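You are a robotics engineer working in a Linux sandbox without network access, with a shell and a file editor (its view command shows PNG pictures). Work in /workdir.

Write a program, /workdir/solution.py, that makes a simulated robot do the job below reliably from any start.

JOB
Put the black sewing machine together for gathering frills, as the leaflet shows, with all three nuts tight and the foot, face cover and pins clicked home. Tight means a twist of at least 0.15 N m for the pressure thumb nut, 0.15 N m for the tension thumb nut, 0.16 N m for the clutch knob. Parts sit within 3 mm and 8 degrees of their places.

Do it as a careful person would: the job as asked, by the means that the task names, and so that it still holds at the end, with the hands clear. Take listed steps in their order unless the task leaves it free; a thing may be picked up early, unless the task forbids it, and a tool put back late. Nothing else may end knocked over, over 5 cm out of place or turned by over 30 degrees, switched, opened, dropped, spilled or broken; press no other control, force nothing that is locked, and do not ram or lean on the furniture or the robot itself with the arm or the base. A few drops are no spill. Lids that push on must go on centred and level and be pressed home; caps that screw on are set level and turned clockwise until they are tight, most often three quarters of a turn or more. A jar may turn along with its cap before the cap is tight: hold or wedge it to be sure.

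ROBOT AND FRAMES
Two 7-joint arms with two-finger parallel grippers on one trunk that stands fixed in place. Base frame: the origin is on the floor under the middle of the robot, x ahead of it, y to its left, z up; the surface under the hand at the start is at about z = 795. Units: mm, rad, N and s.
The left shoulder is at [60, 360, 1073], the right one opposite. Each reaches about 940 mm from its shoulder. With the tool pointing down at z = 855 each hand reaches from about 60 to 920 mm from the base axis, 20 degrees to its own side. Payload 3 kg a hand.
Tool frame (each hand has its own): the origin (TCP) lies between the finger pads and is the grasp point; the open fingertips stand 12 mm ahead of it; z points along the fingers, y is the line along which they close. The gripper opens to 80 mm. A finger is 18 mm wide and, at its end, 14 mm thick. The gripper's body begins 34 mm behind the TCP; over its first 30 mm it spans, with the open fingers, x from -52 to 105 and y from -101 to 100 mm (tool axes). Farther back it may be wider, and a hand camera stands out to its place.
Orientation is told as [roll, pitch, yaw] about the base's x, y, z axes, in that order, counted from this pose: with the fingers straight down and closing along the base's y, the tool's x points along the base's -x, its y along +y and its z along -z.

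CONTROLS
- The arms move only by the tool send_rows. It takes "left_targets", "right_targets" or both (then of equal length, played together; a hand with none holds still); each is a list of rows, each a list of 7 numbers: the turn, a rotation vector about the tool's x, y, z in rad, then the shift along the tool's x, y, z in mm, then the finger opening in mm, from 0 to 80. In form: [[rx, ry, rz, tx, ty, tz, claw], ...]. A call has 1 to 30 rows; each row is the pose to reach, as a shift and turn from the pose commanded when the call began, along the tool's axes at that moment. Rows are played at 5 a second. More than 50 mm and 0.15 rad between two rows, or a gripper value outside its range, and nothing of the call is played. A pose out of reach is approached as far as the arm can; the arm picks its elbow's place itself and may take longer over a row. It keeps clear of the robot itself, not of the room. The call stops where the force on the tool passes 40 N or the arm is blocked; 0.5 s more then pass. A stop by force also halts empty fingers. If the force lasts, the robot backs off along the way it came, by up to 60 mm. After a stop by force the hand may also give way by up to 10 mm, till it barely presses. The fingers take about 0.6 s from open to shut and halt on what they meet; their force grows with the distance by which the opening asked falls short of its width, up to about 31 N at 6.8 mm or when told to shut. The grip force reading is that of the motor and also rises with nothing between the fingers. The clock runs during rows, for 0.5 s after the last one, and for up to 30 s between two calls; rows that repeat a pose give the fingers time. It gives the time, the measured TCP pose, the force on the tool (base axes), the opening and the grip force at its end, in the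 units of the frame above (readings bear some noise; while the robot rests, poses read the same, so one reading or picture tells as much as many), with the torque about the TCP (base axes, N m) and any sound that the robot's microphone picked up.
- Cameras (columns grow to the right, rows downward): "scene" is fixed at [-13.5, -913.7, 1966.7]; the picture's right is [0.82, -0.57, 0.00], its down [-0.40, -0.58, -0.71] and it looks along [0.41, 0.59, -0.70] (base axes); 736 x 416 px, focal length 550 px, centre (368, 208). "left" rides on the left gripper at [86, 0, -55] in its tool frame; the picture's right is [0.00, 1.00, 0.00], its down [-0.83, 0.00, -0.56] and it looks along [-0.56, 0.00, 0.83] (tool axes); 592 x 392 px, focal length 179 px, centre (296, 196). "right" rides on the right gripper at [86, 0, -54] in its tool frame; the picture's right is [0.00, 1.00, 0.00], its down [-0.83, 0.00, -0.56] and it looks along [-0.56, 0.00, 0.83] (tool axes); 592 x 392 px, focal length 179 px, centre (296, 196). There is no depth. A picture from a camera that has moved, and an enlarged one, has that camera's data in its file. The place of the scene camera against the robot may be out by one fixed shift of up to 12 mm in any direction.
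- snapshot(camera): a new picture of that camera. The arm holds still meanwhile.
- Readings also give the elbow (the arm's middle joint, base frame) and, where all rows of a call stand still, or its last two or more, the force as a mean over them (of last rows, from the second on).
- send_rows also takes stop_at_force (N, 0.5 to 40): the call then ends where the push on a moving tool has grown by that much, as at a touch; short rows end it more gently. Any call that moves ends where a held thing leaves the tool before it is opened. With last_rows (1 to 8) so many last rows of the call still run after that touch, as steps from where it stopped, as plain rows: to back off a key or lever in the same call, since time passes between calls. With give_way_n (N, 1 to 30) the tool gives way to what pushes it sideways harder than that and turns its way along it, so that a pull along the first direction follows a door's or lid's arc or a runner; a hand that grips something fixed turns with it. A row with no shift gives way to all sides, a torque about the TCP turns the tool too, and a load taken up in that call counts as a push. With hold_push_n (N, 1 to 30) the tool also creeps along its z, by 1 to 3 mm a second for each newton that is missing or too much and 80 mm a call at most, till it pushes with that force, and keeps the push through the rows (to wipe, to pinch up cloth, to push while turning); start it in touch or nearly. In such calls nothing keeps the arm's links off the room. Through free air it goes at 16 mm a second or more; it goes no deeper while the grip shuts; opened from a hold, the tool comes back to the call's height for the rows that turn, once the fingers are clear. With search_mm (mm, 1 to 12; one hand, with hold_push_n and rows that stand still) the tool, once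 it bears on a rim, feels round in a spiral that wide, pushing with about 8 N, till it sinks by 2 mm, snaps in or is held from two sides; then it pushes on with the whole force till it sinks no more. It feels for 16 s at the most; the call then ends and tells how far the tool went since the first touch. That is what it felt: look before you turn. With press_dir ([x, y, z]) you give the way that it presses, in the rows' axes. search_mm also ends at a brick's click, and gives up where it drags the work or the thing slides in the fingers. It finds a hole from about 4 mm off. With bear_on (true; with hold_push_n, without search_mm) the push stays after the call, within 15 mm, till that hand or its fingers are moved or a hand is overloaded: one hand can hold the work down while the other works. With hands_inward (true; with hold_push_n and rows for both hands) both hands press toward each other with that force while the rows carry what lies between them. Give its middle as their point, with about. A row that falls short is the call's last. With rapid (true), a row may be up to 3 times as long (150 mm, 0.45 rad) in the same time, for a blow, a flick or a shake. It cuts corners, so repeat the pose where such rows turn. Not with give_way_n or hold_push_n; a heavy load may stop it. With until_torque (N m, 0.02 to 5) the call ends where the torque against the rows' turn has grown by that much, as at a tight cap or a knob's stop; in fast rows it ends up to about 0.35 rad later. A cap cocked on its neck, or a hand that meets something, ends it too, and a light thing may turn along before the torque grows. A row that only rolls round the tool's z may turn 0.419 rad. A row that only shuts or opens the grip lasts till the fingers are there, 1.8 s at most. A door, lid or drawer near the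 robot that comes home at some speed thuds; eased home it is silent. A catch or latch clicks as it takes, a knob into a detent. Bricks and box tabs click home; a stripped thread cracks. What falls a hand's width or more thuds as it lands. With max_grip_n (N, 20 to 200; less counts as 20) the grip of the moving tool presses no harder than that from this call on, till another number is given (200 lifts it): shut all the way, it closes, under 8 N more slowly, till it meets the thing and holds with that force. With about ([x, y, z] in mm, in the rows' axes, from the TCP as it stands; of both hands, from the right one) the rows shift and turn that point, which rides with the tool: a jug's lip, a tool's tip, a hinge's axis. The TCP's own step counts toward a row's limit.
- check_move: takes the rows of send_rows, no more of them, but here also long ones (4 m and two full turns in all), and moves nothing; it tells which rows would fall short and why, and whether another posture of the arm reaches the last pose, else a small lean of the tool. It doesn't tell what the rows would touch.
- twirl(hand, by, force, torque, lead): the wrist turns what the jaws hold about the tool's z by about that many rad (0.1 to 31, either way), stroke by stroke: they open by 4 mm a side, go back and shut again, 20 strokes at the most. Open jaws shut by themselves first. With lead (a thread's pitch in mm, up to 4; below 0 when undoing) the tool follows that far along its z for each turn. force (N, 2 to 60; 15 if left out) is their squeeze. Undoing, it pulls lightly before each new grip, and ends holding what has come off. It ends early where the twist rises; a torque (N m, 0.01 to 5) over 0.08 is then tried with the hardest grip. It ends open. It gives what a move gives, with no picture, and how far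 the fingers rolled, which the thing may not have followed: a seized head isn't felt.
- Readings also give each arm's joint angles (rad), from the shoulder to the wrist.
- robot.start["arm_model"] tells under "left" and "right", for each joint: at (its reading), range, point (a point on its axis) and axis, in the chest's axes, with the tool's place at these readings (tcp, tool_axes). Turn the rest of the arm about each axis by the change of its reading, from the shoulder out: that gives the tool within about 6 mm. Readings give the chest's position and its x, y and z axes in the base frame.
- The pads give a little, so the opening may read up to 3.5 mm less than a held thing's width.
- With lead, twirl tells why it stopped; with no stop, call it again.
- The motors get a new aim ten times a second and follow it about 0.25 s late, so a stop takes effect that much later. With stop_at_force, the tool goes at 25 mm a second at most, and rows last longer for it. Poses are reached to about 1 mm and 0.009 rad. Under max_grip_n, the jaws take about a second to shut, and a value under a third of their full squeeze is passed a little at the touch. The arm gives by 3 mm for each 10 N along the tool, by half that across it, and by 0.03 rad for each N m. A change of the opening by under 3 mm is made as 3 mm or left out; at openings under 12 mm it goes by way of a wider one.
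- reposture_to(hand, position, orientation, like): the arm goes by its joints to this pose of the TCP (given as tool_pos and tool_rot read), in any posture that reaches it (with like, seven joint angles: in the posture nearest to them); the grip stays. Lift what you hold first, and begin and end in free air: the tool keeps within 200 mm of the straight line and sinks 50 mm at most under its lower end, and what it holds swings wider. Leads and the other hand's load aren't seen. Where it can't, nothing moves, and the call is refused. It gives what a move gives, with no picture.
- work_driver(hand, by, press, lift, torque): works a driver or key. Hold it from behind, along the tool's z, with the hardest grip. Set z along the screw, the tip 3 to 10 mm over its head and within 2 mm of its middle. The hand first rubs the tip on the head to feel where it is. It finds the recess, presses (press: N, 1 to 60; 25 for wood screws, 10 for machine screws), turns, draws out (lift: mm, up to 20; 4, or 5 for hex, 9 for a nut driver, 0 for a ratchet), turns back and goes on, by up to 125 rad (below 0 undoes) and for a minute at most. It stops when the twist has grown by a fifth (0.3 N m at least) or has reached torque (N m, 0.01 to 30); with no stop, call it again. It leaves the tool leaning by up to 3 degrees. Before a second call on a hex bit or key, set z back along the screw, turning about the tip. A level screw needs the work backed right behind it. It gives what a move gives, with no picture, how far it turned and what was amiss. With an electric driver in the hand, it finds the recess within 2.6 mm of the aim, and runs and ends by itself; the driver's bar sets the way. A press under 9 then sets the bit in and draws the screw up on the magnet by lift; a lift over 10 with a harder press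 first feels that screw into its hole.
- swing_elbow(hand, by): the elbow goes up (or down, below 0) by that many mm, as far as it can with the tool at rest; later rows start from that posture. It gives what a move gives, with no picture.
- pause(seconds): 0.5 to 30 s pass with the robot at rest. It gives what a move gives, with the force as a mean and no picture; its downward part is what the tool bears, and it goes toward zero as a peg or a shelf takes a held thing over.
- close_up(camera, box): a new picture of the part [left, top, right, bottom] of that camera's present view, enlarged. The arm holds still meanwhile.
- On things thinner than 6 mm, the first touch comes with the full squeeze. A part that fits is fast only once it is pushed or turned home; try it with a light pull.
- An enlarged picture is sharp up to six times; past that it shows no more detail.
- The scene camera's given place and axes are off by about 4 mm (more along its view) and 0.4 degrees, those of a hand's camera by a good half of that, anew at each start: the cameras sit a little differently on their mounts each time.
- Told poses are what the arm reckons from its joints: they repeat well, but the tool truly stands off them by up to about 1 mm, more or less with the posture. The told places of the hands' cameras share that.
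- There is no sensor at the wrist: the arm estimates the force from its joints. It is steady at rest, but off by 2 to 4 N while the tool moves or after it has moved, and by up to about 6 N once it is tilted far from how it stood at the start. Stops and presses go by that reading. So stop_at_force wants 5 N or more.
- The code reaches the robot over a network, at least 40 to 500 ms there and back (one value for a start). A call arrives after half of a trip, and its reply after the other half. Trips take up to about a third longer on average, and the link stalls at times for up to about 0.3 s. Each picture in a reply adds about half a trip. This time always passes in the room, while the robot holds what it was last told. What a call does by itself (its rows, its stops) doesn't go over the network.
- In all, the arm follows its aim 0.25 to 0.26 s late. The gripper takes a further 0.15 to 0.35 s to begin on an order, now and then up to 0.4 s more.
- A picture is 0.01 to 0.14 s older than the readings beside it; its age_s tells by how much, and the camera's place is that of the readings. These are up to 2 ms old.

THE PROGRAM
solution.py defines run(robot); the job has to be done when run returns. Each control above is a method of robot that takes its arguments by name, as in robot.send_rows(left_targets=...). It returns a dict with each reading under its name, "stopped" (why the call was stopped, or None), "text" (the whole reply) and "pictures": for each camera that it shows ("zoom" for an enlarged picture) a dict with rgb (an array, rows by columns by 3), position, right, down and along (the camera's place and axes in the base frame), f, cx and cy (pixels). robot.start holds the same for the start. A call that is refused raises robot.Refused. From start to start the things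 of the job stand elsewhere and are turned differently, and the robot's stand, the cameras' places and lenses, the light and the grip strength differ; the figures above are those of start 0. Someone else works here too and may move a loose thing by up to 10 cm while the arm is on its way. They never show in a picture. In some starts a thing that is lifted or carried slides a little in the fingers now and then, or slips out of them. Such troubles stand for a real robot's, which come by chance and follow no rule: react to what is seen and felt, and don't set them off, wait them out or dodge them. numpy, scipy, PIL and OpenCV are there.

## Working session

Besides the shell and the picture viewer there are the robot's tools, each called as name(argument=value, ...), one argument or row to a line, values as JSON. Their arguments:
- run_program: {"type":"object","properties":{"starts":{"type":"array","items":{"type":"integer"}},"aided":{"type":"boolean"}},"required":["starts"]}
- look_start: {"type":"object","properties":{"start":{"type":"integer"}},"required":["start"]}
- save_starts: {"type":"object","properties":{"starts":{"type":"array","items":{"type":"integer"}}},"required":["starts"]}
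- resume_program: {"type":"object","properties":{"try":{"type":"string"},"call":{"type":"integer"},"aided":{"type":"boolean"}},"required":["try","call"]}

Start 0 reads:
time: 0.0
left_tool_pos: [447.4, 484.2, 1231.6]
left_tool_rot: [0.002, 0.0, -0.002]
left_ft_force: [0.0, 0.0, 0.0]
left_moment: [0.0, 0.0, 0.0]
left_opening: 80.2
left_gripper_force: 0.2
left_joint angles: [-0.244, -0.476, -0.051, 2.138, -0.024, 1.478, -0.288]
left_elbow: [-11.0, 346.9, 1391.9]
right_tool_pos: [485.2, 1.3, 1267.5]
right_tool_rot: [0.0, 0.0, 0.0]
right_ft_force: [0.0, 0.0, 0.0]
right_moment: [0.0, 0.0, 0.0]
right_opening: 80.2
right_gripper_force: 0.0
right_joint angles: [0.621, 0.012, 0.084, 1.548, -0.002, 1.581, 0.705]
right_elbow: [126.1, -304.0, 1388.0]
chest position: [0.1, 0.0, 1073.0]
chest axes: [[1.0, 0.0, 0.0], [0.0, 1.0, 0.0], [0.0, 0.0, 1.0]]
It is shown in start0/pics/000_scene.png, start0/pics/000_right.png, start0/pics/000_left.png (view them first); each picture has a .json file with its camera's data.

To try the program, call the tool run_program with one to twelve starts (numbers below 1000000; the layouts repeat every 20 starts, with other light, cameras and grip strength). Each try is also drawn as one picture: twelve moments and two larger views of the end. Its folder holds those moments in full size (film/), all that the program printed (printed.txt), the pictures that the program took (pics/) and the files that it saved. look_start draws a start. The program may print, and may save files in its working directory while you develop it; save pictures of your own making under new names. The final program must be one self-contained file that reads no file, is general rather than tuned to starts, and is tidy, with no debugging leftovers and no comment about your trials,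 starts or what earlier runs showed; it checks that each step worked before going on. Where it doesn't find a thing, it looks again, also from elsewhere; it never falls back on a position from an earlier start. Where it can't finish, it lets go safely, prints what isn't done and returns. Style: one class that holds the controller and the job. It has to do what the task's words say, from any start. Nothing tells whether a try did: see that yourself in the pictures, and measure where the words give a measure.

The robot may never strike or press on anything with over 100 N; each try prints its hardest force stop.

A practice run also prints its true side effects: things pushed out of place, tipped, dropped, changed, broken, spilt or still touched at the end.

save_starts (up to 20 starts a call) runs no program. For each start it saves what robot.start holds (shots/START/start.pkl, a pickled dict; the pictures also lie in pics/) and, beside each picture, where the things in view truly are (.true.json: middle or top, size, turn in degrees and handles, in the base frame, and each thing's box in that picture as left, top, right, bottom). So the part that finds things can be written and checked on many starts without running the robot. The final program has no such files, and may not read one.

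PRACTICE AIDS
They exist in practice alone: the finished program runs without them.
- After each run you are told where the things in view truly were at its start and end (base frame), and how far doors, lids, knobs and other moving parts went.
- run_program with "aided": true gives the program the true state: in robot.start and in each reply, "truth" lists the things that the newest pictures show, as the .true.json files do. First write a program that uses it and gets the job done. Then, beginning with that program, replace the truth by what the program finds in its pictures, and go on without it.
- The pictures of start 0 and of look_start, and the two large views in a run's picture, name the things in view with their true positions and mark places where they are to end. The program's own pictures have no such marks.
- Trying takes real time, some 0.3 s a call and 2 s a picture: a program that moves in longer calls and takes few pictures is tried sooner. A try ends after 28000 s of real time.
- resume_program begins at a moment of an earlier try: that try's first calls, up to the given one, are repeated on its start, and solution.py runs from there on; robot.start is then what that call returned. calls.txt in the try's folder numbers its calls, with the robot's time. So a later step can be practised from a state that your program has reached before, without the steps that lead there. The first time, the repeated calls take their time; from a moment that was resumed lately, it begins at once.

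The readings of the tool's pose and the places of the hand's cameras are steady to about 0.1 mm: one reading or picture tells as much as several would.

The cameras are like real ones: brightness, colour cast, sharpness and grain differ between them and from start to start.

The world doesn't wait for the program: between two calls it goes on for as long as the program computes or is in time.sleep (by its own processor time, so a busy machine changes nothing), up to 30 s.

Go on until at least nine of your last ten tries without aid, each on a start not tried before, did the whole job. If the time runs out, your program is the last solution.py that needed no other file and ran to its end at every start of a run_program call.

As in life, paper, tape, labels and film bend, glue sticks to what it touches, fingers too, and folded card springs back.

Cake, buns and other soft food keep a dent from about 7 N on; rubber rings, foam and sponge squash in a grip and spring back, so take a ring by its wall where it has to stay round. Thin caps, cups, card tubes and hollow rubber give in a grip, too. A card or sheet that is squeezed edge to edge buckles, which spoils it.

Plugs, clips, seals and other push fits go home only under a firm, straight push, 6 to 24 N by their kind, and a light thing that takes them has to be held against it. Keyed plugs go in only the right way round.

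```bash
cd /workdir; ls -laR . | head -50; for f in start0/pics/*.json; do echo $f; cat $f; echo; done
```

```text
.:
total 16
drwxr-xr-x  4 agent agent 4096 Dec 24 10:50 .
drwxr-xr-x 22 root  root  4096 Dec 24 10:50 ..
drwxr-xr-x  2 agent agent 4096 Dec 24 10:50 pics
drwxr-xr-x  3 agent agent 4096 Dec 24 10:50 start0

./pics:
total 8
drwxr-xr-x 2 agent agent 4096 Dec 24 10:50 .
drwxr-xr-x 4 agent agent 4096 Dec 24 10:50 ..

./start0:
total 12
drwxr-xr-x 3 agent agent 4096 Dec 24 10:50 .
drwxr-xr-x 4 agent agent 4096 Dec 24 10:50 ..
drwxr-xr-x 2 agent agent 4096 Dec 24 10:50 pics

./start0/pics:
total 1132
drwxr-xr-x 2 agent agent   4096 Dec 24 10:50 .
drwxr-xr-x 3 agent agent   4096 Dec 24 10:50 ..
-rw-r--r-- 1 agent agent    193 Jan  1  1970 000_left.json
-rw-r--r-- 1 agent agent 314741 Jan  1  1970 000_left.png
-rw-r--r-- 1 agent agent    192 Jan  1  1970 000_right.json
-rw-r--r-- 1 agent agent 314256 Jan  1  1970 000_right.png
-rw-r--r-- 1 agent agent    197 Jan  1  1970 000_scene.json
-rw-r--r-- 1 agent agent 506044 Jan  1  1970 000_scene.png
start0/pics/000_left.json
{"position": [361.4, 484.3, 1286.4], "right": [0.0011, 1.0, 0.0004], "down": [0.8271, -0.0012, 0.5622], "along": [0.5622, -0.0002, -0.8271], "f": 179.4, "cx": 296.0, "cy": 196.0, "age_s": 0.05}
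start0/pics/000_right.json
{"position": [399.5, 0.5, 1321.7], "right": [-0.0006, 1.0, -0.0003], "down": [0.8269, 0.0007, 0.5623], "along": [0.5623, 0.0001, -0.8269], "f": 179.4, "cx": 296.0, "cy": 196.0, "age_s": 0.027}
start0/pics/000_scene.json
{"position": [-13.5, -913.7, 1966.7], "right": [0.8212, -0.5707, 0.0], "down": [-0.3997, -0.5752, -0.7137], "along": [0.4073, 0.5861, -0.7005], "f": 549.8, "cx": 368.0, "cy": 208.0, "age_s": 0.104}
```

View /workdir/start0/pics/000_scene.png

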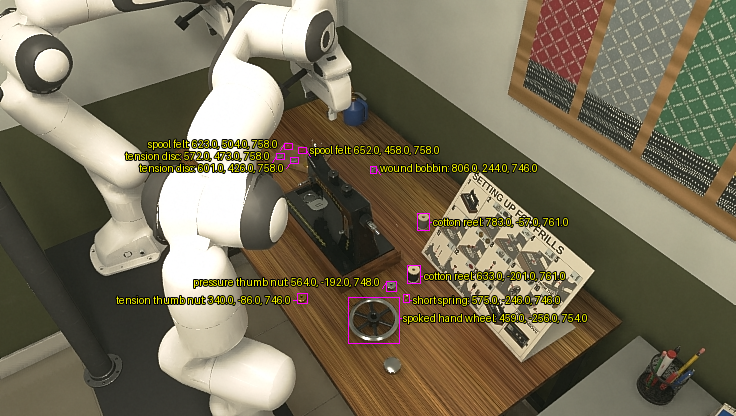

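View /workdir/start0/pics/000_right.png

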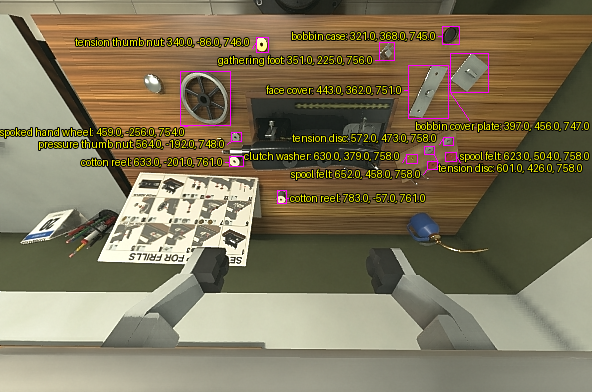

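View /workdir/start0/pics/000_left.png

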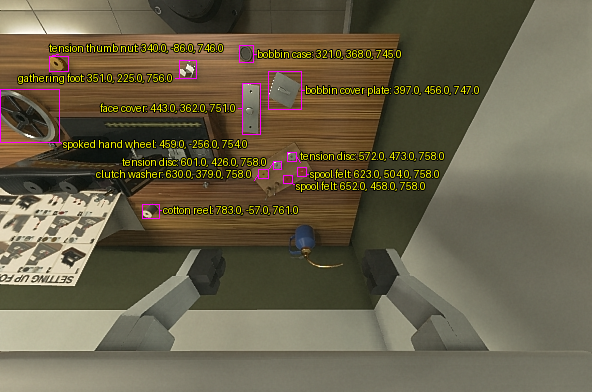

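save_starts(
  starts=[0,1,2,3,4,5,6,7,8,9,10,11,12,13,14,15,16,17,18,19],
)

```text
shots/0: start.pkl, pics/000_scene.true.json, pics/000_right.true.json, pics/000_left.true.json
shots/1: start.pkl, pics/000_scene.true.json, pics/000_right.true.json, pics/000_left.true.json
shots/2: start.pkl, pics/000_scene.true.json, pics/000_right.true.json, pics/000_left.true.json
shots/3: start.pkl, pics/000_scene.true.json, pics/000_right.true.json, pics/000_left.true.json
shots/4: start.pkl, pics/000_scene.true.json, pics/000_right.true.json, pics/000_left.true.json
shots/5: start.pkl, pics/000_scene.true.json, pics/000_right.true.json, pics/000_left.true.json
shots/6: start.pkl, pics/000_scene.true.json, pics/000_right.true.json, pics/000_left.true.json
shots/7: start.pkl, pics/000_scene.true.json, pics/000_right.true.json, pics/000_left.true.json
shots/8: start.pkl, pics/000_scene.true.json, pics/000_right.true.json, pics/000_left.true.json
shots/9: start.pkl, pics/000_scene.true.json, pics/000_right.true.json, pics/000_left.true.json
shots/10: start.pkl, pics/000_scene.true.json, pics/000_right.true.json, pics/000_left.true.json
shots/11: start.pkl, pics/000_scene.true.json, pics/000_right.true.json, pics/000_left.true.json
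shots/12: start.pkl, pics/000_scene.true.json, pics/000_right.true.json, pics/000_left.true.json
shots/13: start.pkl, pics/000_scene.true.json, pics/000_right.true.json, pics/000_left.true.json
shots/14: start.pkl, pics/000_scene.true.json, pics/000_right.true.json, pics/000_left.true.json
shots/15: start.pkl, pics/000_scene.true.json, pics/000_right.true.json, pics/000_left.true.json
shots/16: start.pkl, pics/000_scene.true.json, pics/000_right.true.json, pics/000_left.true.json
shots/17: start.pkl, pics/000_scene.true.json, pics/000_right.true.json, pics/000_left.true.json
shots/18: start.pkl, pics/000_scene.true.json, pics/000_right.true.json, pics/000_left.true.json
shots/19: start.pkl, pics/000_scene.true.json, pics/000_right.true.json, pics/000_left.true.json
```

```bash
cd /workdir; nproc; free -g; python3 -c "import numpy, scipy, cv2, PIL, sys; print(sys.version, numpy.__version__, scipy.__version__, cv2.__version__, PIL.__version__)"; pip list 2>/dev/null | head -50
```

```text
2
               total        used        free      shared  buff/cache   available
Mem:               3           0           3           0           0           3
Swap:              0           0           0
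3.13.15 (main, Aug  5 2026, 12:25:43) [GCC 15.3.0] 2.3.5 1.16.1 4.12.0 12.3.0
```

```bash
cd /workdir; ls shots/0 shots/0/pics; for c in scene right left; do echo $c; cat shots/0/pics/000_$c.true.json; echo; done; python3 -c "
import pickle
d=pickle.load(open('shots/0/start.pkl','rb'))
for k,v in d.items():
    if k!='pictures': print(k, ':', v)
for k,v in d['pictures'].items(): print(k, {a:(b if a!='rgb' else b.shape) for a,b in v.items()})
"
```

```text
shots/0:
pics
start.pkl

shots/0/pics:
000_left.json
000_left.png
000_left.true.json
000_right.json
000_right.png
000_right.true.json
000_scene.json
000_scene.png
000_scene.true.json
scene
{"time_s": 0.0, "things": [{"name": "bobbin case", "centre": [321.0, 368.0, 745.0], "size": [31.0, 31.0, 11.0], "yaw": 137.0, "tilt": 0, "foot_top_z": [740.0, 751.0]}, {"name": "wound bobbin", "centre": [806.0, 244.0, 746.0], "size": [19.0, 20.0, 12.0], "yaw": -155.0, "tilt": 0, "foot_top_z": [740.0, 751.0], "box": [370, 166, 376, 173]}, {"name": "bobbin cover plate", "centre": [397.0, 456.0, 747.0], "size": [67.0, 63.0, 14.0], "yaw": 64.0, "tilt": 0, "foot_top_z": [740.0, 754.0]}, {"name": "tension disc", "centre": [572.0, 473.0, 758.0], "size": [26.0, 26.0, 4.0], "yaw": -58.0, "tilt": 0, "foot_top_z": [756.0, 760.0], "box": [276, 153, 284, 159]}, {"name": "tension disc", "centre": [601.0, 426.0, 758.0], "size": [26.0, 26.0, 4.0], "yaw": -58.0, "tilt": 0, "foot_top_z": [756.0, 760.0], "box": [290, 157, 298, 163]}, {"name": "short spring", "centre": [575.0, -246.0, 746.0], "size": [16.0, 16.0, 12.0], "yaw": 179.0, "tilt": 0, "foot_top_z": [740.0, 752.0], "box": [403, 294, 409, 302]}, {"name": "spoked hand wheel", "centre": [459.0, -256.0, 754.0], "size": [130.0, 130.0, 27.0], "yaw": -177.0, "tilt": 0, "foot_top_z": [740.0, 767.0], "box":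 [348, 297, 399, 343]}, {"name": "clutch washer", "centre": [630.0, 379.0, 758.0], "size": [31.0, 31.0, 4.0], "yaw": -58.0, "tilt": 0, "foot_top_z": [756.0, 760.0]}, {"name": "spool felt", "centre": [623.0, 504.0, 758.0], "size": [28.0, 29.0, 4.0], "yaw": -58.0, "tilt": 0, "foot_top_z": [756.0, 760.0], "box": [284, 143, 292, 149]}, {"name": "cotton reel", "centre": [633.0, -201.0, 761.0], "size": [30.0, 32.0, 42.0], "yaw": -52.0, "tilt": 0, "foot_top_z": [740.0, 782.0], "box": [407, 265, 420, 283]}, {"name": "spool felt", "centre": [652.0, 458.0, 758.0], "size": [28.0, 29.0, 4.0], "yaw": -58.0, "tilt": 0, "foot_top_z": [756.0, 760.0], "box": [298, 147, 306, 153]}, {"name": "cotton reel", "centre": [783.0, -57.0, 761.0], "size": [30.0, 32.0, 42.0], "yaw": 154.0, "tilt": 0, "foot_top_z": [740.0, 782.0], "box": [417, 213, 429, 230]}, {"name": "gathering foot", "centre": [351.0, 225.0, 756.0], "size": [18.0, 32.0, 32.0], "yaw": -128.0, "tilt": 90, "foot_top_z": [740.0, 772.0]}, {"name": "face cover", "centre": [443.0, 362.0, 751.0], "size": [122.0, 44.0, 23.0], "yaw": -9.0, "tilt": 0, "foot_top_z": [740.0, 763.0]}, {"name": "pressure thumb nut", "centre": [564.0, -192.0, 748.0], "size": [24.0, 24.0, 16.0], "yaw": 31.0, "tilt": 0, "foot_top_z": [740.0, 756.0], "box": [386, 281, 396, 291]}, {"name": "tension thumb nut", "centre": [340.0, -86.0, 746.0], "size": [26.0, 26.0, 13.0], "yaw": -176.0, "tilt": 0, "foot_top_z": [740.0, 753.0], "box": [297, 293, 307, 303]}]}
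right
{"time_s": 0.0, "things": [{"name": "bobbin case", "centre": [321.0, 368.0, 745.0], "size": [31.0, 31.0, 11.0], "yaw": 137.0, "tilt": 0, "foot_top_z": [740.0, 751.0], "box": [442, 26, 459, 44]}, {"name": "wound bobbin", "centre": [806.0, 244.0, 746.0], "size": [19.0, 20.0, 12.0], "yaw": -155.0, "tilt": 0, "foot_top_z": [740.0, 751.0]}, {"name": "bobbin cover plate", "centre": [397.0, 456.0, 747.0], "size": [67.0, 63.0, 14.0], "yaw": 64.0, "tilt": 0, "foot_top_z": [740.0, 754.0], "box": [450, 53, 488, 92]}, {"name": "tension disc", "centre": [572.0, 473.0, 758.0], "size": [26.0, 26.0, 4.0], "yaw": -58.0, "tilt": 0, "foot_top_z": [756.0, 760.0], "box": [443, 137, 453, 145]}, {"name": "tension disc", "centre": [601.0, 426.0, 758.0], "size": [26.0, 26.0, 4.0], "yaw": -58.0, "tilt": 0, "foot_top_z": [756.0, 760.0], "box": [424, 146, 434, 154]}, {"name": "short spring", "centre": [575.0, -246.0, 746.0], "size": [16.0, 16.0, 12.0], "yaw": 179.0, "tilt": 0, "foot_top_z": [740.0, 752.0]}, {"name": "spoked hand wheel", "centre": [459.0, -256.0, 754.0], "size": [130.0, 130.0, 27.0], "yaw": -177.0, "tilt": 0, "foot_top_z": [740.0, 767.0], "box": [180, 71, 230, 125]}, {"name": "clutch washer", "centre": [630.0, 379.0, 758.0], "size": [31.0, 31.0, 4.0], "yaw": -58.0, "tilt": 0, "foot_top_z": [756.0, 760.0], "box": [406, 154, 417, 163]}, {"name": "spool felt", "centre": [623.0, 504.0, 758.0], "size": [28.0, 29.0, 4.0], "yaw": -58.0, "tilt": 0, "foot_top_z": [756.0, 760.0], "box": [445, 152, 456, 161]}, {"name": "cotton reel", "centre": [633.0, -201.0, 761.0], "size": [30.0, 32.0, 42.0], "yaw": -52.0, "tilt": 0, "foot_top_z": [740.0, 782.0], "box": [229, 156, 243, 166]}, {"name": "spool felt", "centre": [652.0, 458.0, 758.0], "size": [28.0, 29.0, 4.0], "yaw": -58.0, "tilt": 0, "foot_top_z":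 [756.0, 760.0], "box": [427, 161, 437, 169]}, {"name": "cotton reel", "centre": [783.0, -57.0, 761.0], "size": [30.0, 32.0, 42.0], "yaw": 154.0, "tilt": 0, "foot_top_z": [740.0, 782.0], "box": [277, 190, 286, 203]}, {"name": "gathering foot", "centre": [351.0, 225.0, 756.0], "size": [18.0, 32.0, 32.0], "yaw": -128.0, "tilt": 90, "foot_top_z": [740.0, 772.0], "box": [379, 42, 394, 60]}, {"name": "face cover", "centre": [443.0, 362.0, 751.0], "size": [122.0, 44.0, 23.0], "yaw": -9.0, "tilt": 0, "foot_top_z": [740.0, 763.0], "box": [408, 65, 448, 118]}, {"name": "pressure thumb nut", "centre": [564.0, -192.0, 748.0], "size": [24.0, 24.0, 16.0], "yaw": 31.0, "tilt": 0, "foot_top_z": [740.0, 756.0], "box": [231, 132, 241, 141]}, {"name": "tension thumb nut", "centre": [340.0, -86.0, 746.0], "size": [26.0, 26.0, 13.0], "yaw": -176.0, "tilt": 0, "foot_top_z": [740.0, 753.0], "box": [256, 37, 268, 52]}]}
left
{"time_s": 0.0, "things": [{"name": "bobbin case", "centre": [321.0, 368.0, 745.0], "size": [31.0, 31.0, 11.0], "yaw": 137.0, "tilt": 0, "foot_top_z": [740.0, 751.0], "box": [239, 45, 253, 62]}, {"name": "wound bobbin", "centre": [806.0, 244.0, 746.0], "size": [19.0, 20.0, 12.0], "yaw": -155.0, "tilt": 0, "foot_top_z": [740.0, 751.0]}, {"name": "bobbin cover plate", "centre": [397.0, 456.0, 747.0], "size": [67.0, 63.0, 14.0], "yaw": 64.0, "tilt": 0, "foot_top_z": [740.0, 754.0], "box": [268, 71, 301, 109]}, {"name": "tension disc", "centre": [572.0, 473.0, 758.0], "size": [26.0, 26.0, 4.0], "yaw": -58.0, "tilt": 0, "foot_top_z": [756.0, 760.0], "box": [287, 152, 296, 161]}, {"name": "tension disc", "centre": [601.0, 426.0, 758.0], "size": [26.0, 26.0, 4.0], "yaw": -58.0, "tilt": 0, "foot_top_z": [756.0, 760.0], "box": [273, 161, 281, 169]}, {"name": "short spring", "centre":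 [575.0, -246.0, 746.0], "size": [16.0, 16.0, 12.0], "yaw": 179.0, "tilt": 0, "foot_top_z": [740.0, 752.0]}, {"name": "spoked hand wheel", "centre": [459.0, -256.0, 754.0], "size": [130.0, 130.0, 27.0], "yaw": -177.0, "tilt": 0, "foot_top_z": [740.0, 767.0], "box": [0, 89, 59, 142]}, {"name": "clutch washer", "centre": [630.0, 379.0, 758.0], "size": [31.0, 31.0, 4.0], "yaw": -58.0, "tilt": 0, "foot_top_z": [756.0, 760.0], "box": [258, 169, 268, 178]}, {"name": "spool felt", "centre": [623.0, 504.0, 758.0], "size": [28.0, 29.0, 4.0], "yaw": -58.0, "tilt": 0, "foot_top_z": [756.0, 760.0], "box": [297, 167, 306, 176]}, {"name": "cotton reel", "centre": [633.0, -201.0, 761.0], "size": [30.0, 32.0, 42.0], "yaw": -52.0, "tilt": 0, "foot_top_z": [740.0, 782.0]}, {"name": "spool felt", "centre": [652.0, 458.0, 758.0], "size": [28.0, 29.0, 4.0], "yaw": -58.0, "tilt": 0, "foot_top_z": [756.0, 760.0], "box": [283, 175, 292, 183]}, {"name": "cotton reel", "centre": [783.0, -57.0, 761.0], "size": [30.0, 32.0, 42.0], "yaw": 154.0, "tilt": 0, "foot_top_z": [740.0, 782.0], "box": [142, 204, 159, 218]}, {"name": "gathering foot", "centre": [351.0, 225.0, 756.0], "size": [18.0, 32.0, 32.0], "yaw": -128.0, "tilt": 90, "foot_top_z": [740.0, 772.0], "box": [179, 60, 196, 78]}, {"name": "face cover", "centre": [443.0, 362.0, 751.0], "size": [122.0, 44.0, 23.0], "yaw": -9.0, "tilt": 0, "foot_top_z": [740.0, 763.0], "box": [242, 83, 260, 134]}, {"name": "pressure thumb nut", "centre": [564.0, -192.0, 748.0], "size": [24.0, 24.0, 16.0], "yaw": 31.0, "tilt": 0, "foot_top_z": [740.0, 756.0]}, {"name": "tension thumb nut", "centre": [340.0, -86.0, 746.0], "size": [26.0, 26.0, 13.0], "yaw": -176.0, "tilt": 0, "foot_top_z": [740.0, 753.0], "box": [49, 56, 68, 71]}]}
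stopped : None
text : time: 0.0
left_tool_pos: [447.4, 484.2, 1231.6]
left_tool_rot: [0.002, 0.0, -0.002]
left_ft_force: [0.0, 0.0, 0.0]
left_moment: [0.0, 0.0, 0.0]
left_opening: 80.2
left_gripper_force: 0.2
left_joint angles: [-0.244, -0.476, -0.051, 2.138, -0.024, 1.478, -0.288]
left_elbow: [-11.0, 346.9, 1391.9]
right_tool_pos: [485.2, 1.3, 1267.5]
right_tool_rot: [0.0, 0.0, 0.0]
right_ft_force: [0.0, 0.0, 0.0]
right_moment: [0.0, 0.0, 0.0]
right_opening: 80.2
right_gripper_force: 0.0
right_joint angles: [0.621, 0.012, 0.084, 1.548, -0.002, 1.581, 0.705]
right_elbow: [126.1, -304.0, 1388.0]
chest position: [0.1, 0.0, 1073.0]
chest axes: [[1.0, 0.0, 0.0], [0.0, 1.0, 0.0], [0.0, 0.0, 1.0]]
time : 0.0
left_tool_pos : [447.4, 484.2, 1231.6]
left_tool_rot : [0.002, 0.0, -0.002]
left_ft_force : [0.0, 0.0, 0.0]
left_moment : [0.0, 0.0, 0.0]
left_opening : 80.2
left_gripper_force : 0.2
left_joint angles : [-0.244, -0.476, -0.051, 2.138, -0.024, 1.478, -0.288]
left_elbow : [-11.0, 346.9, 1391.9]
right_tool_pos : [485.2, 1.3, 1267.5]
right_tool_rot : [0.0, 0.0, 0.0]
right_ft_force : [0.0, 0.0, 0.0]
right_moment : [0.0, 0.0, 0.0]
right_opening : 80.2
right_gripper_force : 0.0
right_joint angles : [0.621, 0.012, 0.084, 1.548, -0.002, 1.581, 0.705]
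right_elbow : [126.1, -304.0, 1388.0]
chest position : [0.1, 0.0, 1073.0]
chest axes : [[1.0, 0.0, 0.0], [0.0, 1.0, 0.0], [0.0, 0.0, 1.0]]
arm_model : {'left': {'at': [-0.24452, -0.47613, -0.05061, 2.1382, -0.02409, 1.47882, -0.28885], 'range': [[-2.86234, 2.86234], [-1.72788, 1.72788], [-2.86234, 2.86234], [0.10472, 3.03687], [-2.86234, 2.86234], [-0.57596, 3.12414], [-3.64774, 2.07694]], 'point': [[60.0, 360.0, 0.0], [60.0, 360.0, 0.0], [-80.5, 324.9, 280.8], [-10.5, 346.7, 318.6], [362.9, 459.1, 365.6], [362.9, 459.1, 365.6], [447.3, 484.1, 258.6]], 'axis': [[0.0, 0.0, -1.0], [-0.2421, 0.9703, 0.0], [0.4448, 0.111, -0.8887], [-0.2854, 0.9581, -0.0232], [-0.955, -0.2822, 0.0916], [-0.2833, 0.959, 0.0009], [0.0, -0.0009, 1.0]], 'slides': [False, False, False, False, False, False, False], 'tcp': [447.3, 484.2, 158.6], 'tool_axes': [[-1.0, 0.0015, 0.0], [0.0015, 1.0, 0.0009], [0.0, 0.0009, -1.0]]}, 'right': {'at': [0.62151, 0.01292, 0.0836, 1.54723, -0.00105, 1.58109, 0.70511], 'range': [[-2.86234, 2.86234], [-1.72788, 1.72788], [-2.86234, 2.86234], [0.10472, 3.03687], [-2.86234, 2.86234], [-0.57596, 3.12414], [-3.64774, 2.07694]], 'point': [[60.0, -360.0, 0.0], [60.0, -360.0, 0.0], [63.3, -357.6, 316.0], [126.2, -304.1, 314.9], [418.0, -55.9, 401.4], [418.0, -55.9, 401.4], [485.0, 1.2, 294.5]], 'axis': [[0.0, 0.0, 1.0], [-0.5823, 0.813, 0.0], [0.0106, 0.0076, 0.9999], [-0.6481, 0.7615, 0.0011], [0.7615, 0.6481, 0.0105], [-0.6481, 0.7615, 0.0], [0.0003, 0.0002, -1.0]], 'slides': [False, False, False, False, False, False, False], 'tcp': [485.0, 1.2, 194.5], 'tool_axes': [[-1.0, -0.0001, -0.0003], [-0.0001, 1.0, 0.0002], [0.0003, 0.0002, -1.0]]}}
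scene {'position': array([ -13.5, -913.7, 1966.7]), 'right': array([ 0.8212, -0.5707,  0.    ]), 'down': array([-0.3997, -0.5752, -0.7137]), 'along': array([ 0.4073,  0.5861, -0.7005]), 'f': 549.8, 'cx': 368.0, 'cy': 208.0, 'age_s': 0.104, 'rgb': (416, 736, 3)}
right {'position': array([3.9950e+02, 5.0000e-01, 1.3217e+03]), 'right': array([-6.e-04,  1.e+00, -3.e-04]), 'down': array([8.269e-01, 7.000e-04, 5.623e-01]), 'along': array([ 5.623e-01,  1.000e-04, -8.269e-01]), 'f': 179.4, 'cx': 296.0, 'cy': 196.0, 'age_s': 0.027, 'rgb': (392, 592, 3)}
left {'position': array([ 361.4,  484.3, 1286.4]), 'right': array([1.1e-03, 1.0e+00, 4.0e-04]), 'down': array([ 0.8271, -0.0012,  0.5622]), 'along': array([ 5.622e-01, -2.000e-04, -8.271e-01]), 'f': 179.4, 'cx': 296.0, 'cy': 196.0, 'age_s': 0.05, 'rgb': (392, 592, 3)}
```

```bash
cd /workdir; mkdir -p v; python3 -c "
import pickle, numpy as np, cv2
for cam in ['scene','right','left']:
  for k in range(0,20,6):
    ims=[]
    for s in range(k,k+6):
        d=pickle.load(open(f'shots/{s%20}/start.pkl','rb'))
        im=d['pictures'][cam]['rgb'][:,:,::-1].copy()
        cv2.putText(im,str(s%20),(10,30),0,1,(0,0,255),2)
        ims.append(im)
    cv2.imwrite(f'v/{cam}_{k}.png',np.vstack([np.hstack(ims[i:i+2]) for i in (0,2,4)]))
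for s in range(20):
    d=pickle.load(open(f'shots/{s}/start.pkl','rb'))
    print(s,d['left_tool_pos'],d['right_tool_pos'],d['left_tool_rot'],d['right_tool_rot'],d['chest position'],d['pictures']['scene']['position'],d['pictures']['scene']['f'],d['pictures']['left']['f'],d['pictures']['right']['f'])
"
```

```text
0 [447.4, 484.2, 1231.6] [485.2, 1.3, 1267.5] [0.002, 0.0, -0.002] [0.0, 0.0, 0.0] [0.1, 0.0, 1073.0] [ -13.5 -913.7 1966.7] 549.8 179.4 179.4
1 [426.8, 285.9, 1254.0] [474.6, -98.7, 1278.4] [0.0, 0.0, 0.0] [0.0, 0.0, 0.0] [0.0, 0.0, 1073.1] [  78.6 -785.6 1585.8] 458.6 179.4 179.4
2 [377.1, 366.3, 1203.2] [484.7, 11.7, 1254.3] [-0.001, 0.002, -0.007] [0.0, 0.0, 0.0] [-0.1, 0.2, 1073.0] [-675.5 -856.6 2087.3] 571.5 179.4 179.4
3 [588.4, 321.4, 1232.5] [546.6, -225.4, 1265.8] [0.0, 0.0, 0.0] [0.0, 0.0, 0.0] [-0.0, -0.1, 1073.0] [ -63.7 -683.9 1519.3] 483.6 179.4 179.4
4 [486.5, 233.7, 1181.2] [517.1, -178.7, 1197.1] [0.0, -0.002, -0.002] [0.0, 0.0, 0.0] [-0.1, -0.2, 1073.0] [ -58.5 -698.4 1529.2] 546.1 179.4 179.4
5 [511.0, 212.0, 1280.5] [640.9, -250.7, 1181.1] [0.0, -0.002, -0.002] [0.0, 0.0, -0.002] [0.2, 0.1, 1073.0] [ 131.8 -814.7 1730.5] 397.8 179.4 179.4
6 [466.1, 320.8, 1283.5] [610.7, -130.9, 1258.0] [0.0, 0.0, 0.0] [0.0, 0.0, 0.0] [0.0, -0.1, 1072.9] [ 299.7 -727.9 1761. ] 424.7 179.4 179.4
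7 [599.1, 211.4, 1206.5] [540.5, -183.4, 1242.7] [0.0, 0.001, -0.002] [0.0, 0.0, -0.002] [-0.1, -0.0, 1073.1] [ 139.8 -769.1 1781.8] 479.7 179.4 179.4
8 [430.6, 455.6, 1266.4] [475.9, 96.2, 1206.6] [0.0, 0.0, 0.0] [0.0, 0.0, 0.0] [-0.2, 0.0, 1072.9] [-132.6  103.5 1855.8] 571.5 179.4 179.4
9 [566.6, 406.2, 1215.9] [600.8, -131.5, 1190.5] [0.0, 0.0, 0.0] [0.0, 0.0, 0.0] [0.0, -0.1, 1072.9] [ -116.3 -1291.5  1346.4] 571.5 179.4 179.4
10 [422.1, 378.0, 1217.8] [547.7, -100.9, 1175.4] [0.0, 0.0, 0.0] [0.0, 0.0, -0.001] [0.1, 0.0, 1073.1] [  31.4 -804.9 1433.2] 386.0 179.4 179.4
11 [350.0, 472.4, 1284.5] [482.8, 48.8, 1280.7] [0.0, 0.0, 0.0] [0.0, 0.0, 0.002] [-0.0, -0.1, 1073.0] [ 242.5 -483.6 1722.3] 571.5 179.4 179.4
12 [495.7, 256.7, 1230.5] [564.1, -258.4, 1204.4] [0.0, 0.0, 0.0] [0.0, 0.0, 0.0] [0.0, 0.1, 1072.8] [  46.7 -812.7 1684.3] 505.5 179.4 179.4
13 [417.5, 334.3, 1234.3] [573.6, -64.2, 1264.3] [0.0, 0.0, 0.0] [0.0, 0.002, 0.0] [-0.1, -0.1, 1073.1] [  121.8 -1160.8  1565. ] 571.5 179.4 179.4
14 [440.5, 277.8, 1265.8] [495.0, -174.3, 1246.3] [0.0, 0.0, -0.003] [0.0, 0.0, 0.0] [0.0, 0.0, 1073.0] [  38.2 -701.3 1744.6] 546.9 179.4 179.4
15 [464.4, 452.2, 1189.8] [484.9, 0.8, 1279.6] [-0.002, -0.002, 0.0] [0.0, 0.0, 0.0] [0.0, 0.1, 1073.1] [  -7.1  -32.1 2325.4] 571.5 179.4 179.4
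16 [444.8, 382.8, 1240.3] [485.7, -0.6, 1253.3] [0.0, 0.002, 0.0] [0.0, 0.0, 0.0] [0.1, 0.0, 1072.9] [ 184.6 -673.2 1742.6] 439.4 179.4 179.4
17 [361.9, 392.8, 1215.7] [483.3, 40.0, 1229.9] [0.0, 0.0, 0.0] [0.0, -0.002, 0.0] [-0.0, 0.0, 1072.9] [ 274.8 -641.2 1612.4] 482.8 179.4 179.4
18 [516.2, 223.6, 1231.3] [591.2, -195.2, 1199.1] [0.002, 0.002, -0.002] [0.0, 0.0, 0.0] [-0.1, 0.0, 1073.1] [ 395.5 -777.3 1779.8] 523.3 179.4 179.4
19 [438.3, 404.7, 1237.7] [484.6, -18.2, 1266.6] [0.0, 0.0, 0.0] [0.0, 0.0, 0.0] [-0.1, 0.0, 1072.9] [ 378.6 -611.8 1816.9] 477.0 179.4 179.4
```

View /workdir/v/scene_0.png

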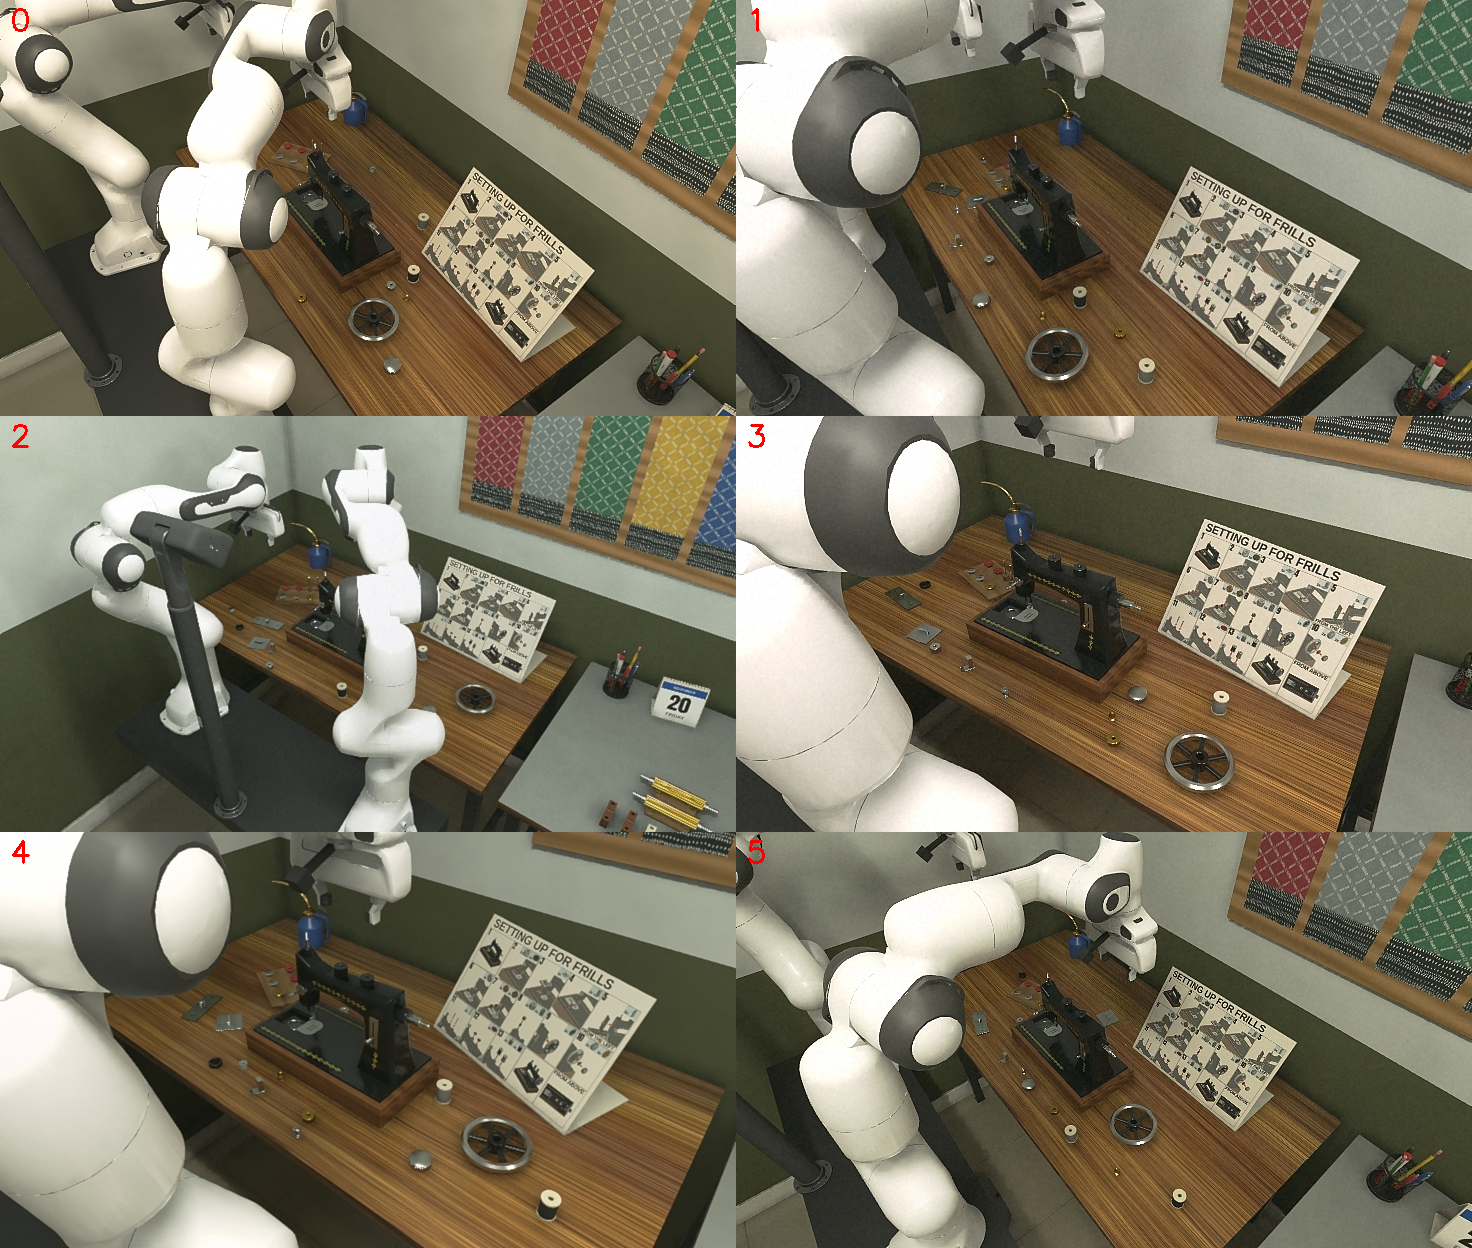

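View /workdir/v/right_0.png

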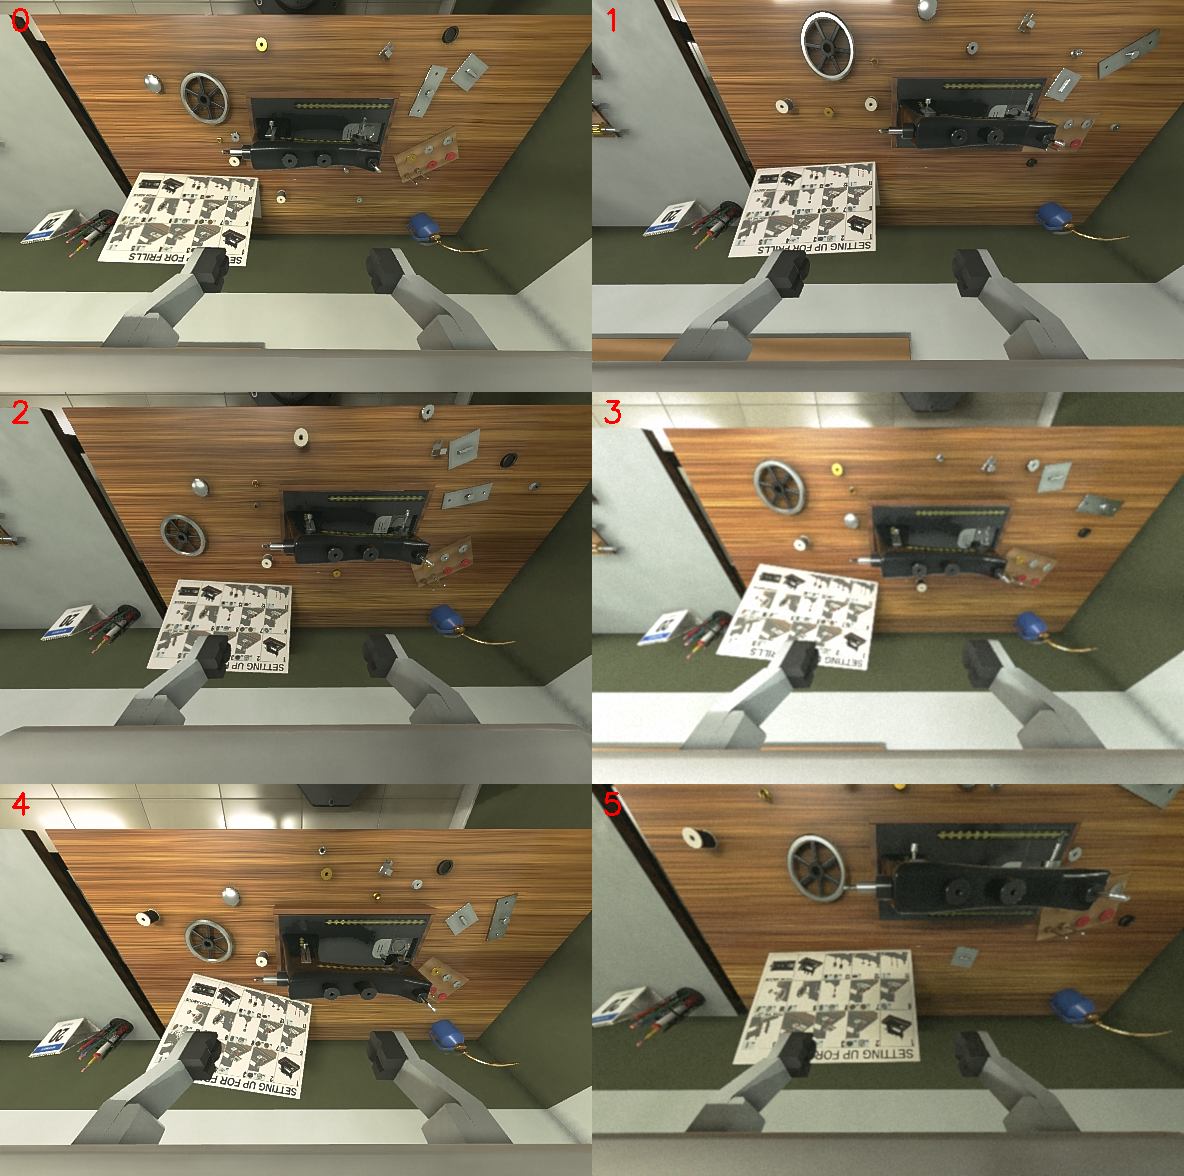

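```bash
cd /workdir; cat > solution.py <<'EOF'
import numpy as np, os, sys
from scipy.spatial.transform import Rotation as Rot
R0=np.diag([-1.,1,-1])
def rpy2R(r): return Rot.from_euler('xyz',r).as_matrix()@R0
def run(robot):
    print(os.getcwd(), os.listdir('.'), os.path.exists('/workdir/solution.py'), sys.version)
    print([a for a in dir(robot)])
    print(robot.start.get('truth'))
    r=robot.reposture_to(hand='right',position=[600,-330,1120],orientation=[0,-0.3,0])
    print(r['text'])
    r=robot.snapshot(camera='right')
    print(r['text'], r.keys())
    for y0 in (20,110,200):
      for x0 in (146,246,346):
        r=robot.close_up(camera='right',box=[x0,y0,x0+100,y0+90])
    print(r['text'], {k:(v if k!='rgb' else v.shape) for k,v in r['pictures']['zoom'].items()})
    r=robot.send_rows(right_targets=[[0,0,0,0,0,-10,80]])
    print(r['text'], r.keys(), r['pictures'].keys())
    print(r.get('truth'))
EOF
```

```text
(no output)
```

run_program(
  starts=[0],
  aided=true,
)

```text
start 0: the program ran to its end; ended at 7 s after 12 calls; force stops 0; side effects: none; picture: runs/002_start0/film.png
truly, at the start (base frame, mm): bobbin case middle [321.0, 368.0, 745.0], turned 137.0 degrees; wound bobbin middle [806.0, 244.0, 746.0], turned -155.0 degrees; bobbin cover plate middle [397.0, 456.0, 747.0], turned 64.0 degrees; tension disc middle [572.0, 473.0, 758.0], turned -58.0 degrees; tension disc middle [601.0, 426.0, 758.0], turned -58.0 degrees; short spring middle [575.0, -246.0, 746.0], turned 179.0 degrees; spoked hand wheel middle [459.0, -256.0, 754.0], turned -177.0 degrees; clutch washer middle [630.0, 379.0, 758.0], turned -58.0 degrees; spool felt middle [623.0, 504.0, 758.0], turned -58.0 degrees; cotton reel middle [633.0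, -201.0, 761.0], turned -52.0 degrees; spool felt middle [652.0, 458.0, 758.0], turned -58.0 degrees; cotton reel middle [783.0, -57.0, 761.0], turned 154.0 degrees; gathering foot middle [351.0, 225.0, 756.0], turned -128.0 degrees; face cover middle [443.0, 362.0, 751.0], turned -9.0 degrees; pressure thumb nut middle [564.0, -192.0, 748.0], turned 31.0 degrees; tension thumb nut middle [340.0, -86.0, 746.0], turned -176.0 degrees
truly, at the end (base frame, mm): bobbin case middle [321.0, 368.0, 745.0], turned 137.0 degrees; wound bobbin middle [806.0, 244.0, 746.0], turned -155.0 degrees; bobbin cover plate middle [397.0, 456.0, 747.0], turned 64.0 degrees; long spring middle [678.0, 174.0, 749.0], turned 141.0 degrees; tension disc middle [572.0, 473.0, 758.0], turned -58.0 degrees; tension disc middle [601.0, 426.0, 758.0], turned -58.0 degrees; short spring middle [575.0, -246.0, 746.0], turned 179.0 degrees; spoked hand wheel middle [459.0, -256.0, 754.0], turned -177.0 degrees; clutch washer middle [630.0, 379.0, 758.0], turned -58.0 degrees; spool felt middle [623.0, 504.0, 758.0], turned -58.0 degrees; cotton reel middle [633.0, -201.0, 761.0], turned -52.0 degrees; spool felt middle [652.0, 458.0, 758.0], turned -58.0 degrees; cotton reel middle [783.0, -57.0, 761.0], turned 154.0 degrees; gathering foot middle [351.0, 225.0, 756.0], turned -128.0 degrees; face cover middle [443.0, 362.0, 751.0], turned -9.0 degrees; pressure thumb nut middle [564.0, -192.0, 748.0], turned 31.0 degrees
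, 'right_moment', 'right_opening', 'right_gripper_force', 'right_joint angles', 'right_elbow', "right joints allow a turn about the tool's z of", 'chest position', 'chest axes', 'truth', 'pictures']) dict_keys([])
[{'name': 'bobbin case', 'centre': [321.0, 368.0, 745.0], 'size': [31.0, 31.0, 11.0], 'yaw': 137.0, 'tilt': 0, 'foot_top_z': [740.0, 751.0]}, {'name': 'wound bobbin', 'centre': [806.0, 244.0, 746.0], 'size': [19.0, 20.0, 12.0], 'yaw': -155.0, 'tilt': 0, 'foot_top_z': [740.0, 751.0]}, {'name': 'bobbin cover plate', 'centre': [397.0, 456.0, 747.0], 'size': [67.0, 63.0, 14.0], 'yaw': 64.0, 'tilt': 0, 'foot_top_z': [740.0, 754.0]}, {'name': 'long spring', 'centre': [678.0, 174.0, 749.0], 'size': [13.0, 13.0, 19.0], 'yaw': 141.0, 'tilt': 0, 'foot_top_z': [740.0, 759.0]}, {'name': 'tension disc', 'centre': [572.0, 473.0, 758.0], 'size': [26.0, 26.0, 4.0], 'yaw': -58.0, 'tilt': 0, 'foot_top_z': [756.0, 760.0]}, {'name': 'tension disc', 'centre': [601.0, 426.0, 758.0], 'size': [26.0, 26.0, 4.0], 'yaw': -58.0, 'tilt': 0, 'foot_top_z': [756.0, 760.0]}, {'name': 'short spring', 'centre': [575.0, -246.0, 746.0], 'size': [16.0, 16.0, 12.0], 'yaw': 179.0, 'tilt': 0, 'foot_top_z': [740.0, 752.0]}, {'name': 'spoked hand wheel', 'centre': [459.0, -256.0, 754.0], 'size': [130.0, 130.0, 27.0], 'yaw': -177.0, 'tilt': 0, 'foot_top_z': [740.0, 767.0]}, {'name': 'clutch washer', 'centre': [630.0, 379.0, 758.0], 'size': [31.0, 31.0, 4.0], 'yaw': -58.0, 'tilt': 0, 'foot_top_z': [756.0, 760.0]}, {'name': 'spool felt', 'centre': [623.0, 504.0, 758.0], 'size': [28.0, 29.0, 4.0], 'yaw': -58.0, 'tilt': 0, 'foot_top_z': [756.0, 760.0]}, {'name': 'cotton reel', 'centre': [633.0, -201.0, 761.0], 'size': [30.0, 32.0, 42.0], 'yaw': -52.0, 'tilt': 0, 'foot_top_z': [740.0, 782.0]}, {'name': 'spool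 felt', 'centre': [652.0, 458.0, 758.0], 'size': [28.0, 29.0, 4.0], 'yaw': -58.0, 'tilt': 0, 'foot_top_z': [756.0, 760.0]}, {'name': 'cotton reel', 'centre': [783.0, -57.0, 761.0], 'size': [30.0, 32.0, 42.0], 'yaw': 154.0, 'tilt': 0, 'foot_top_z': [740.0, 782.0]}, {'name': 'gathering foot', 'centre': [351.0, 225.0, 756.0], 'size': [18.0, 32.0, 32.0], 'yaw': -128.0, 'tilt': 90, 'foot_top_z': [740.0, 772.0]}, {'name': 'face cover', 'centre': [443.0, 362.0, 751.0], 'size': [122.0, 44.0, 23.0], 'yaw': -9.0, 'tilt': 0, 'foot_top_z': [740.0, 763.0]}, {'name': 'pressure thumb nut', 'centre': [564.0, -192.0, 748.0], 'size': [24.0, 24.0, 16.0], 'yaw': 31.0, 'tilt': 0, 'foot_top_z': [740.0, 756.0]}]
```

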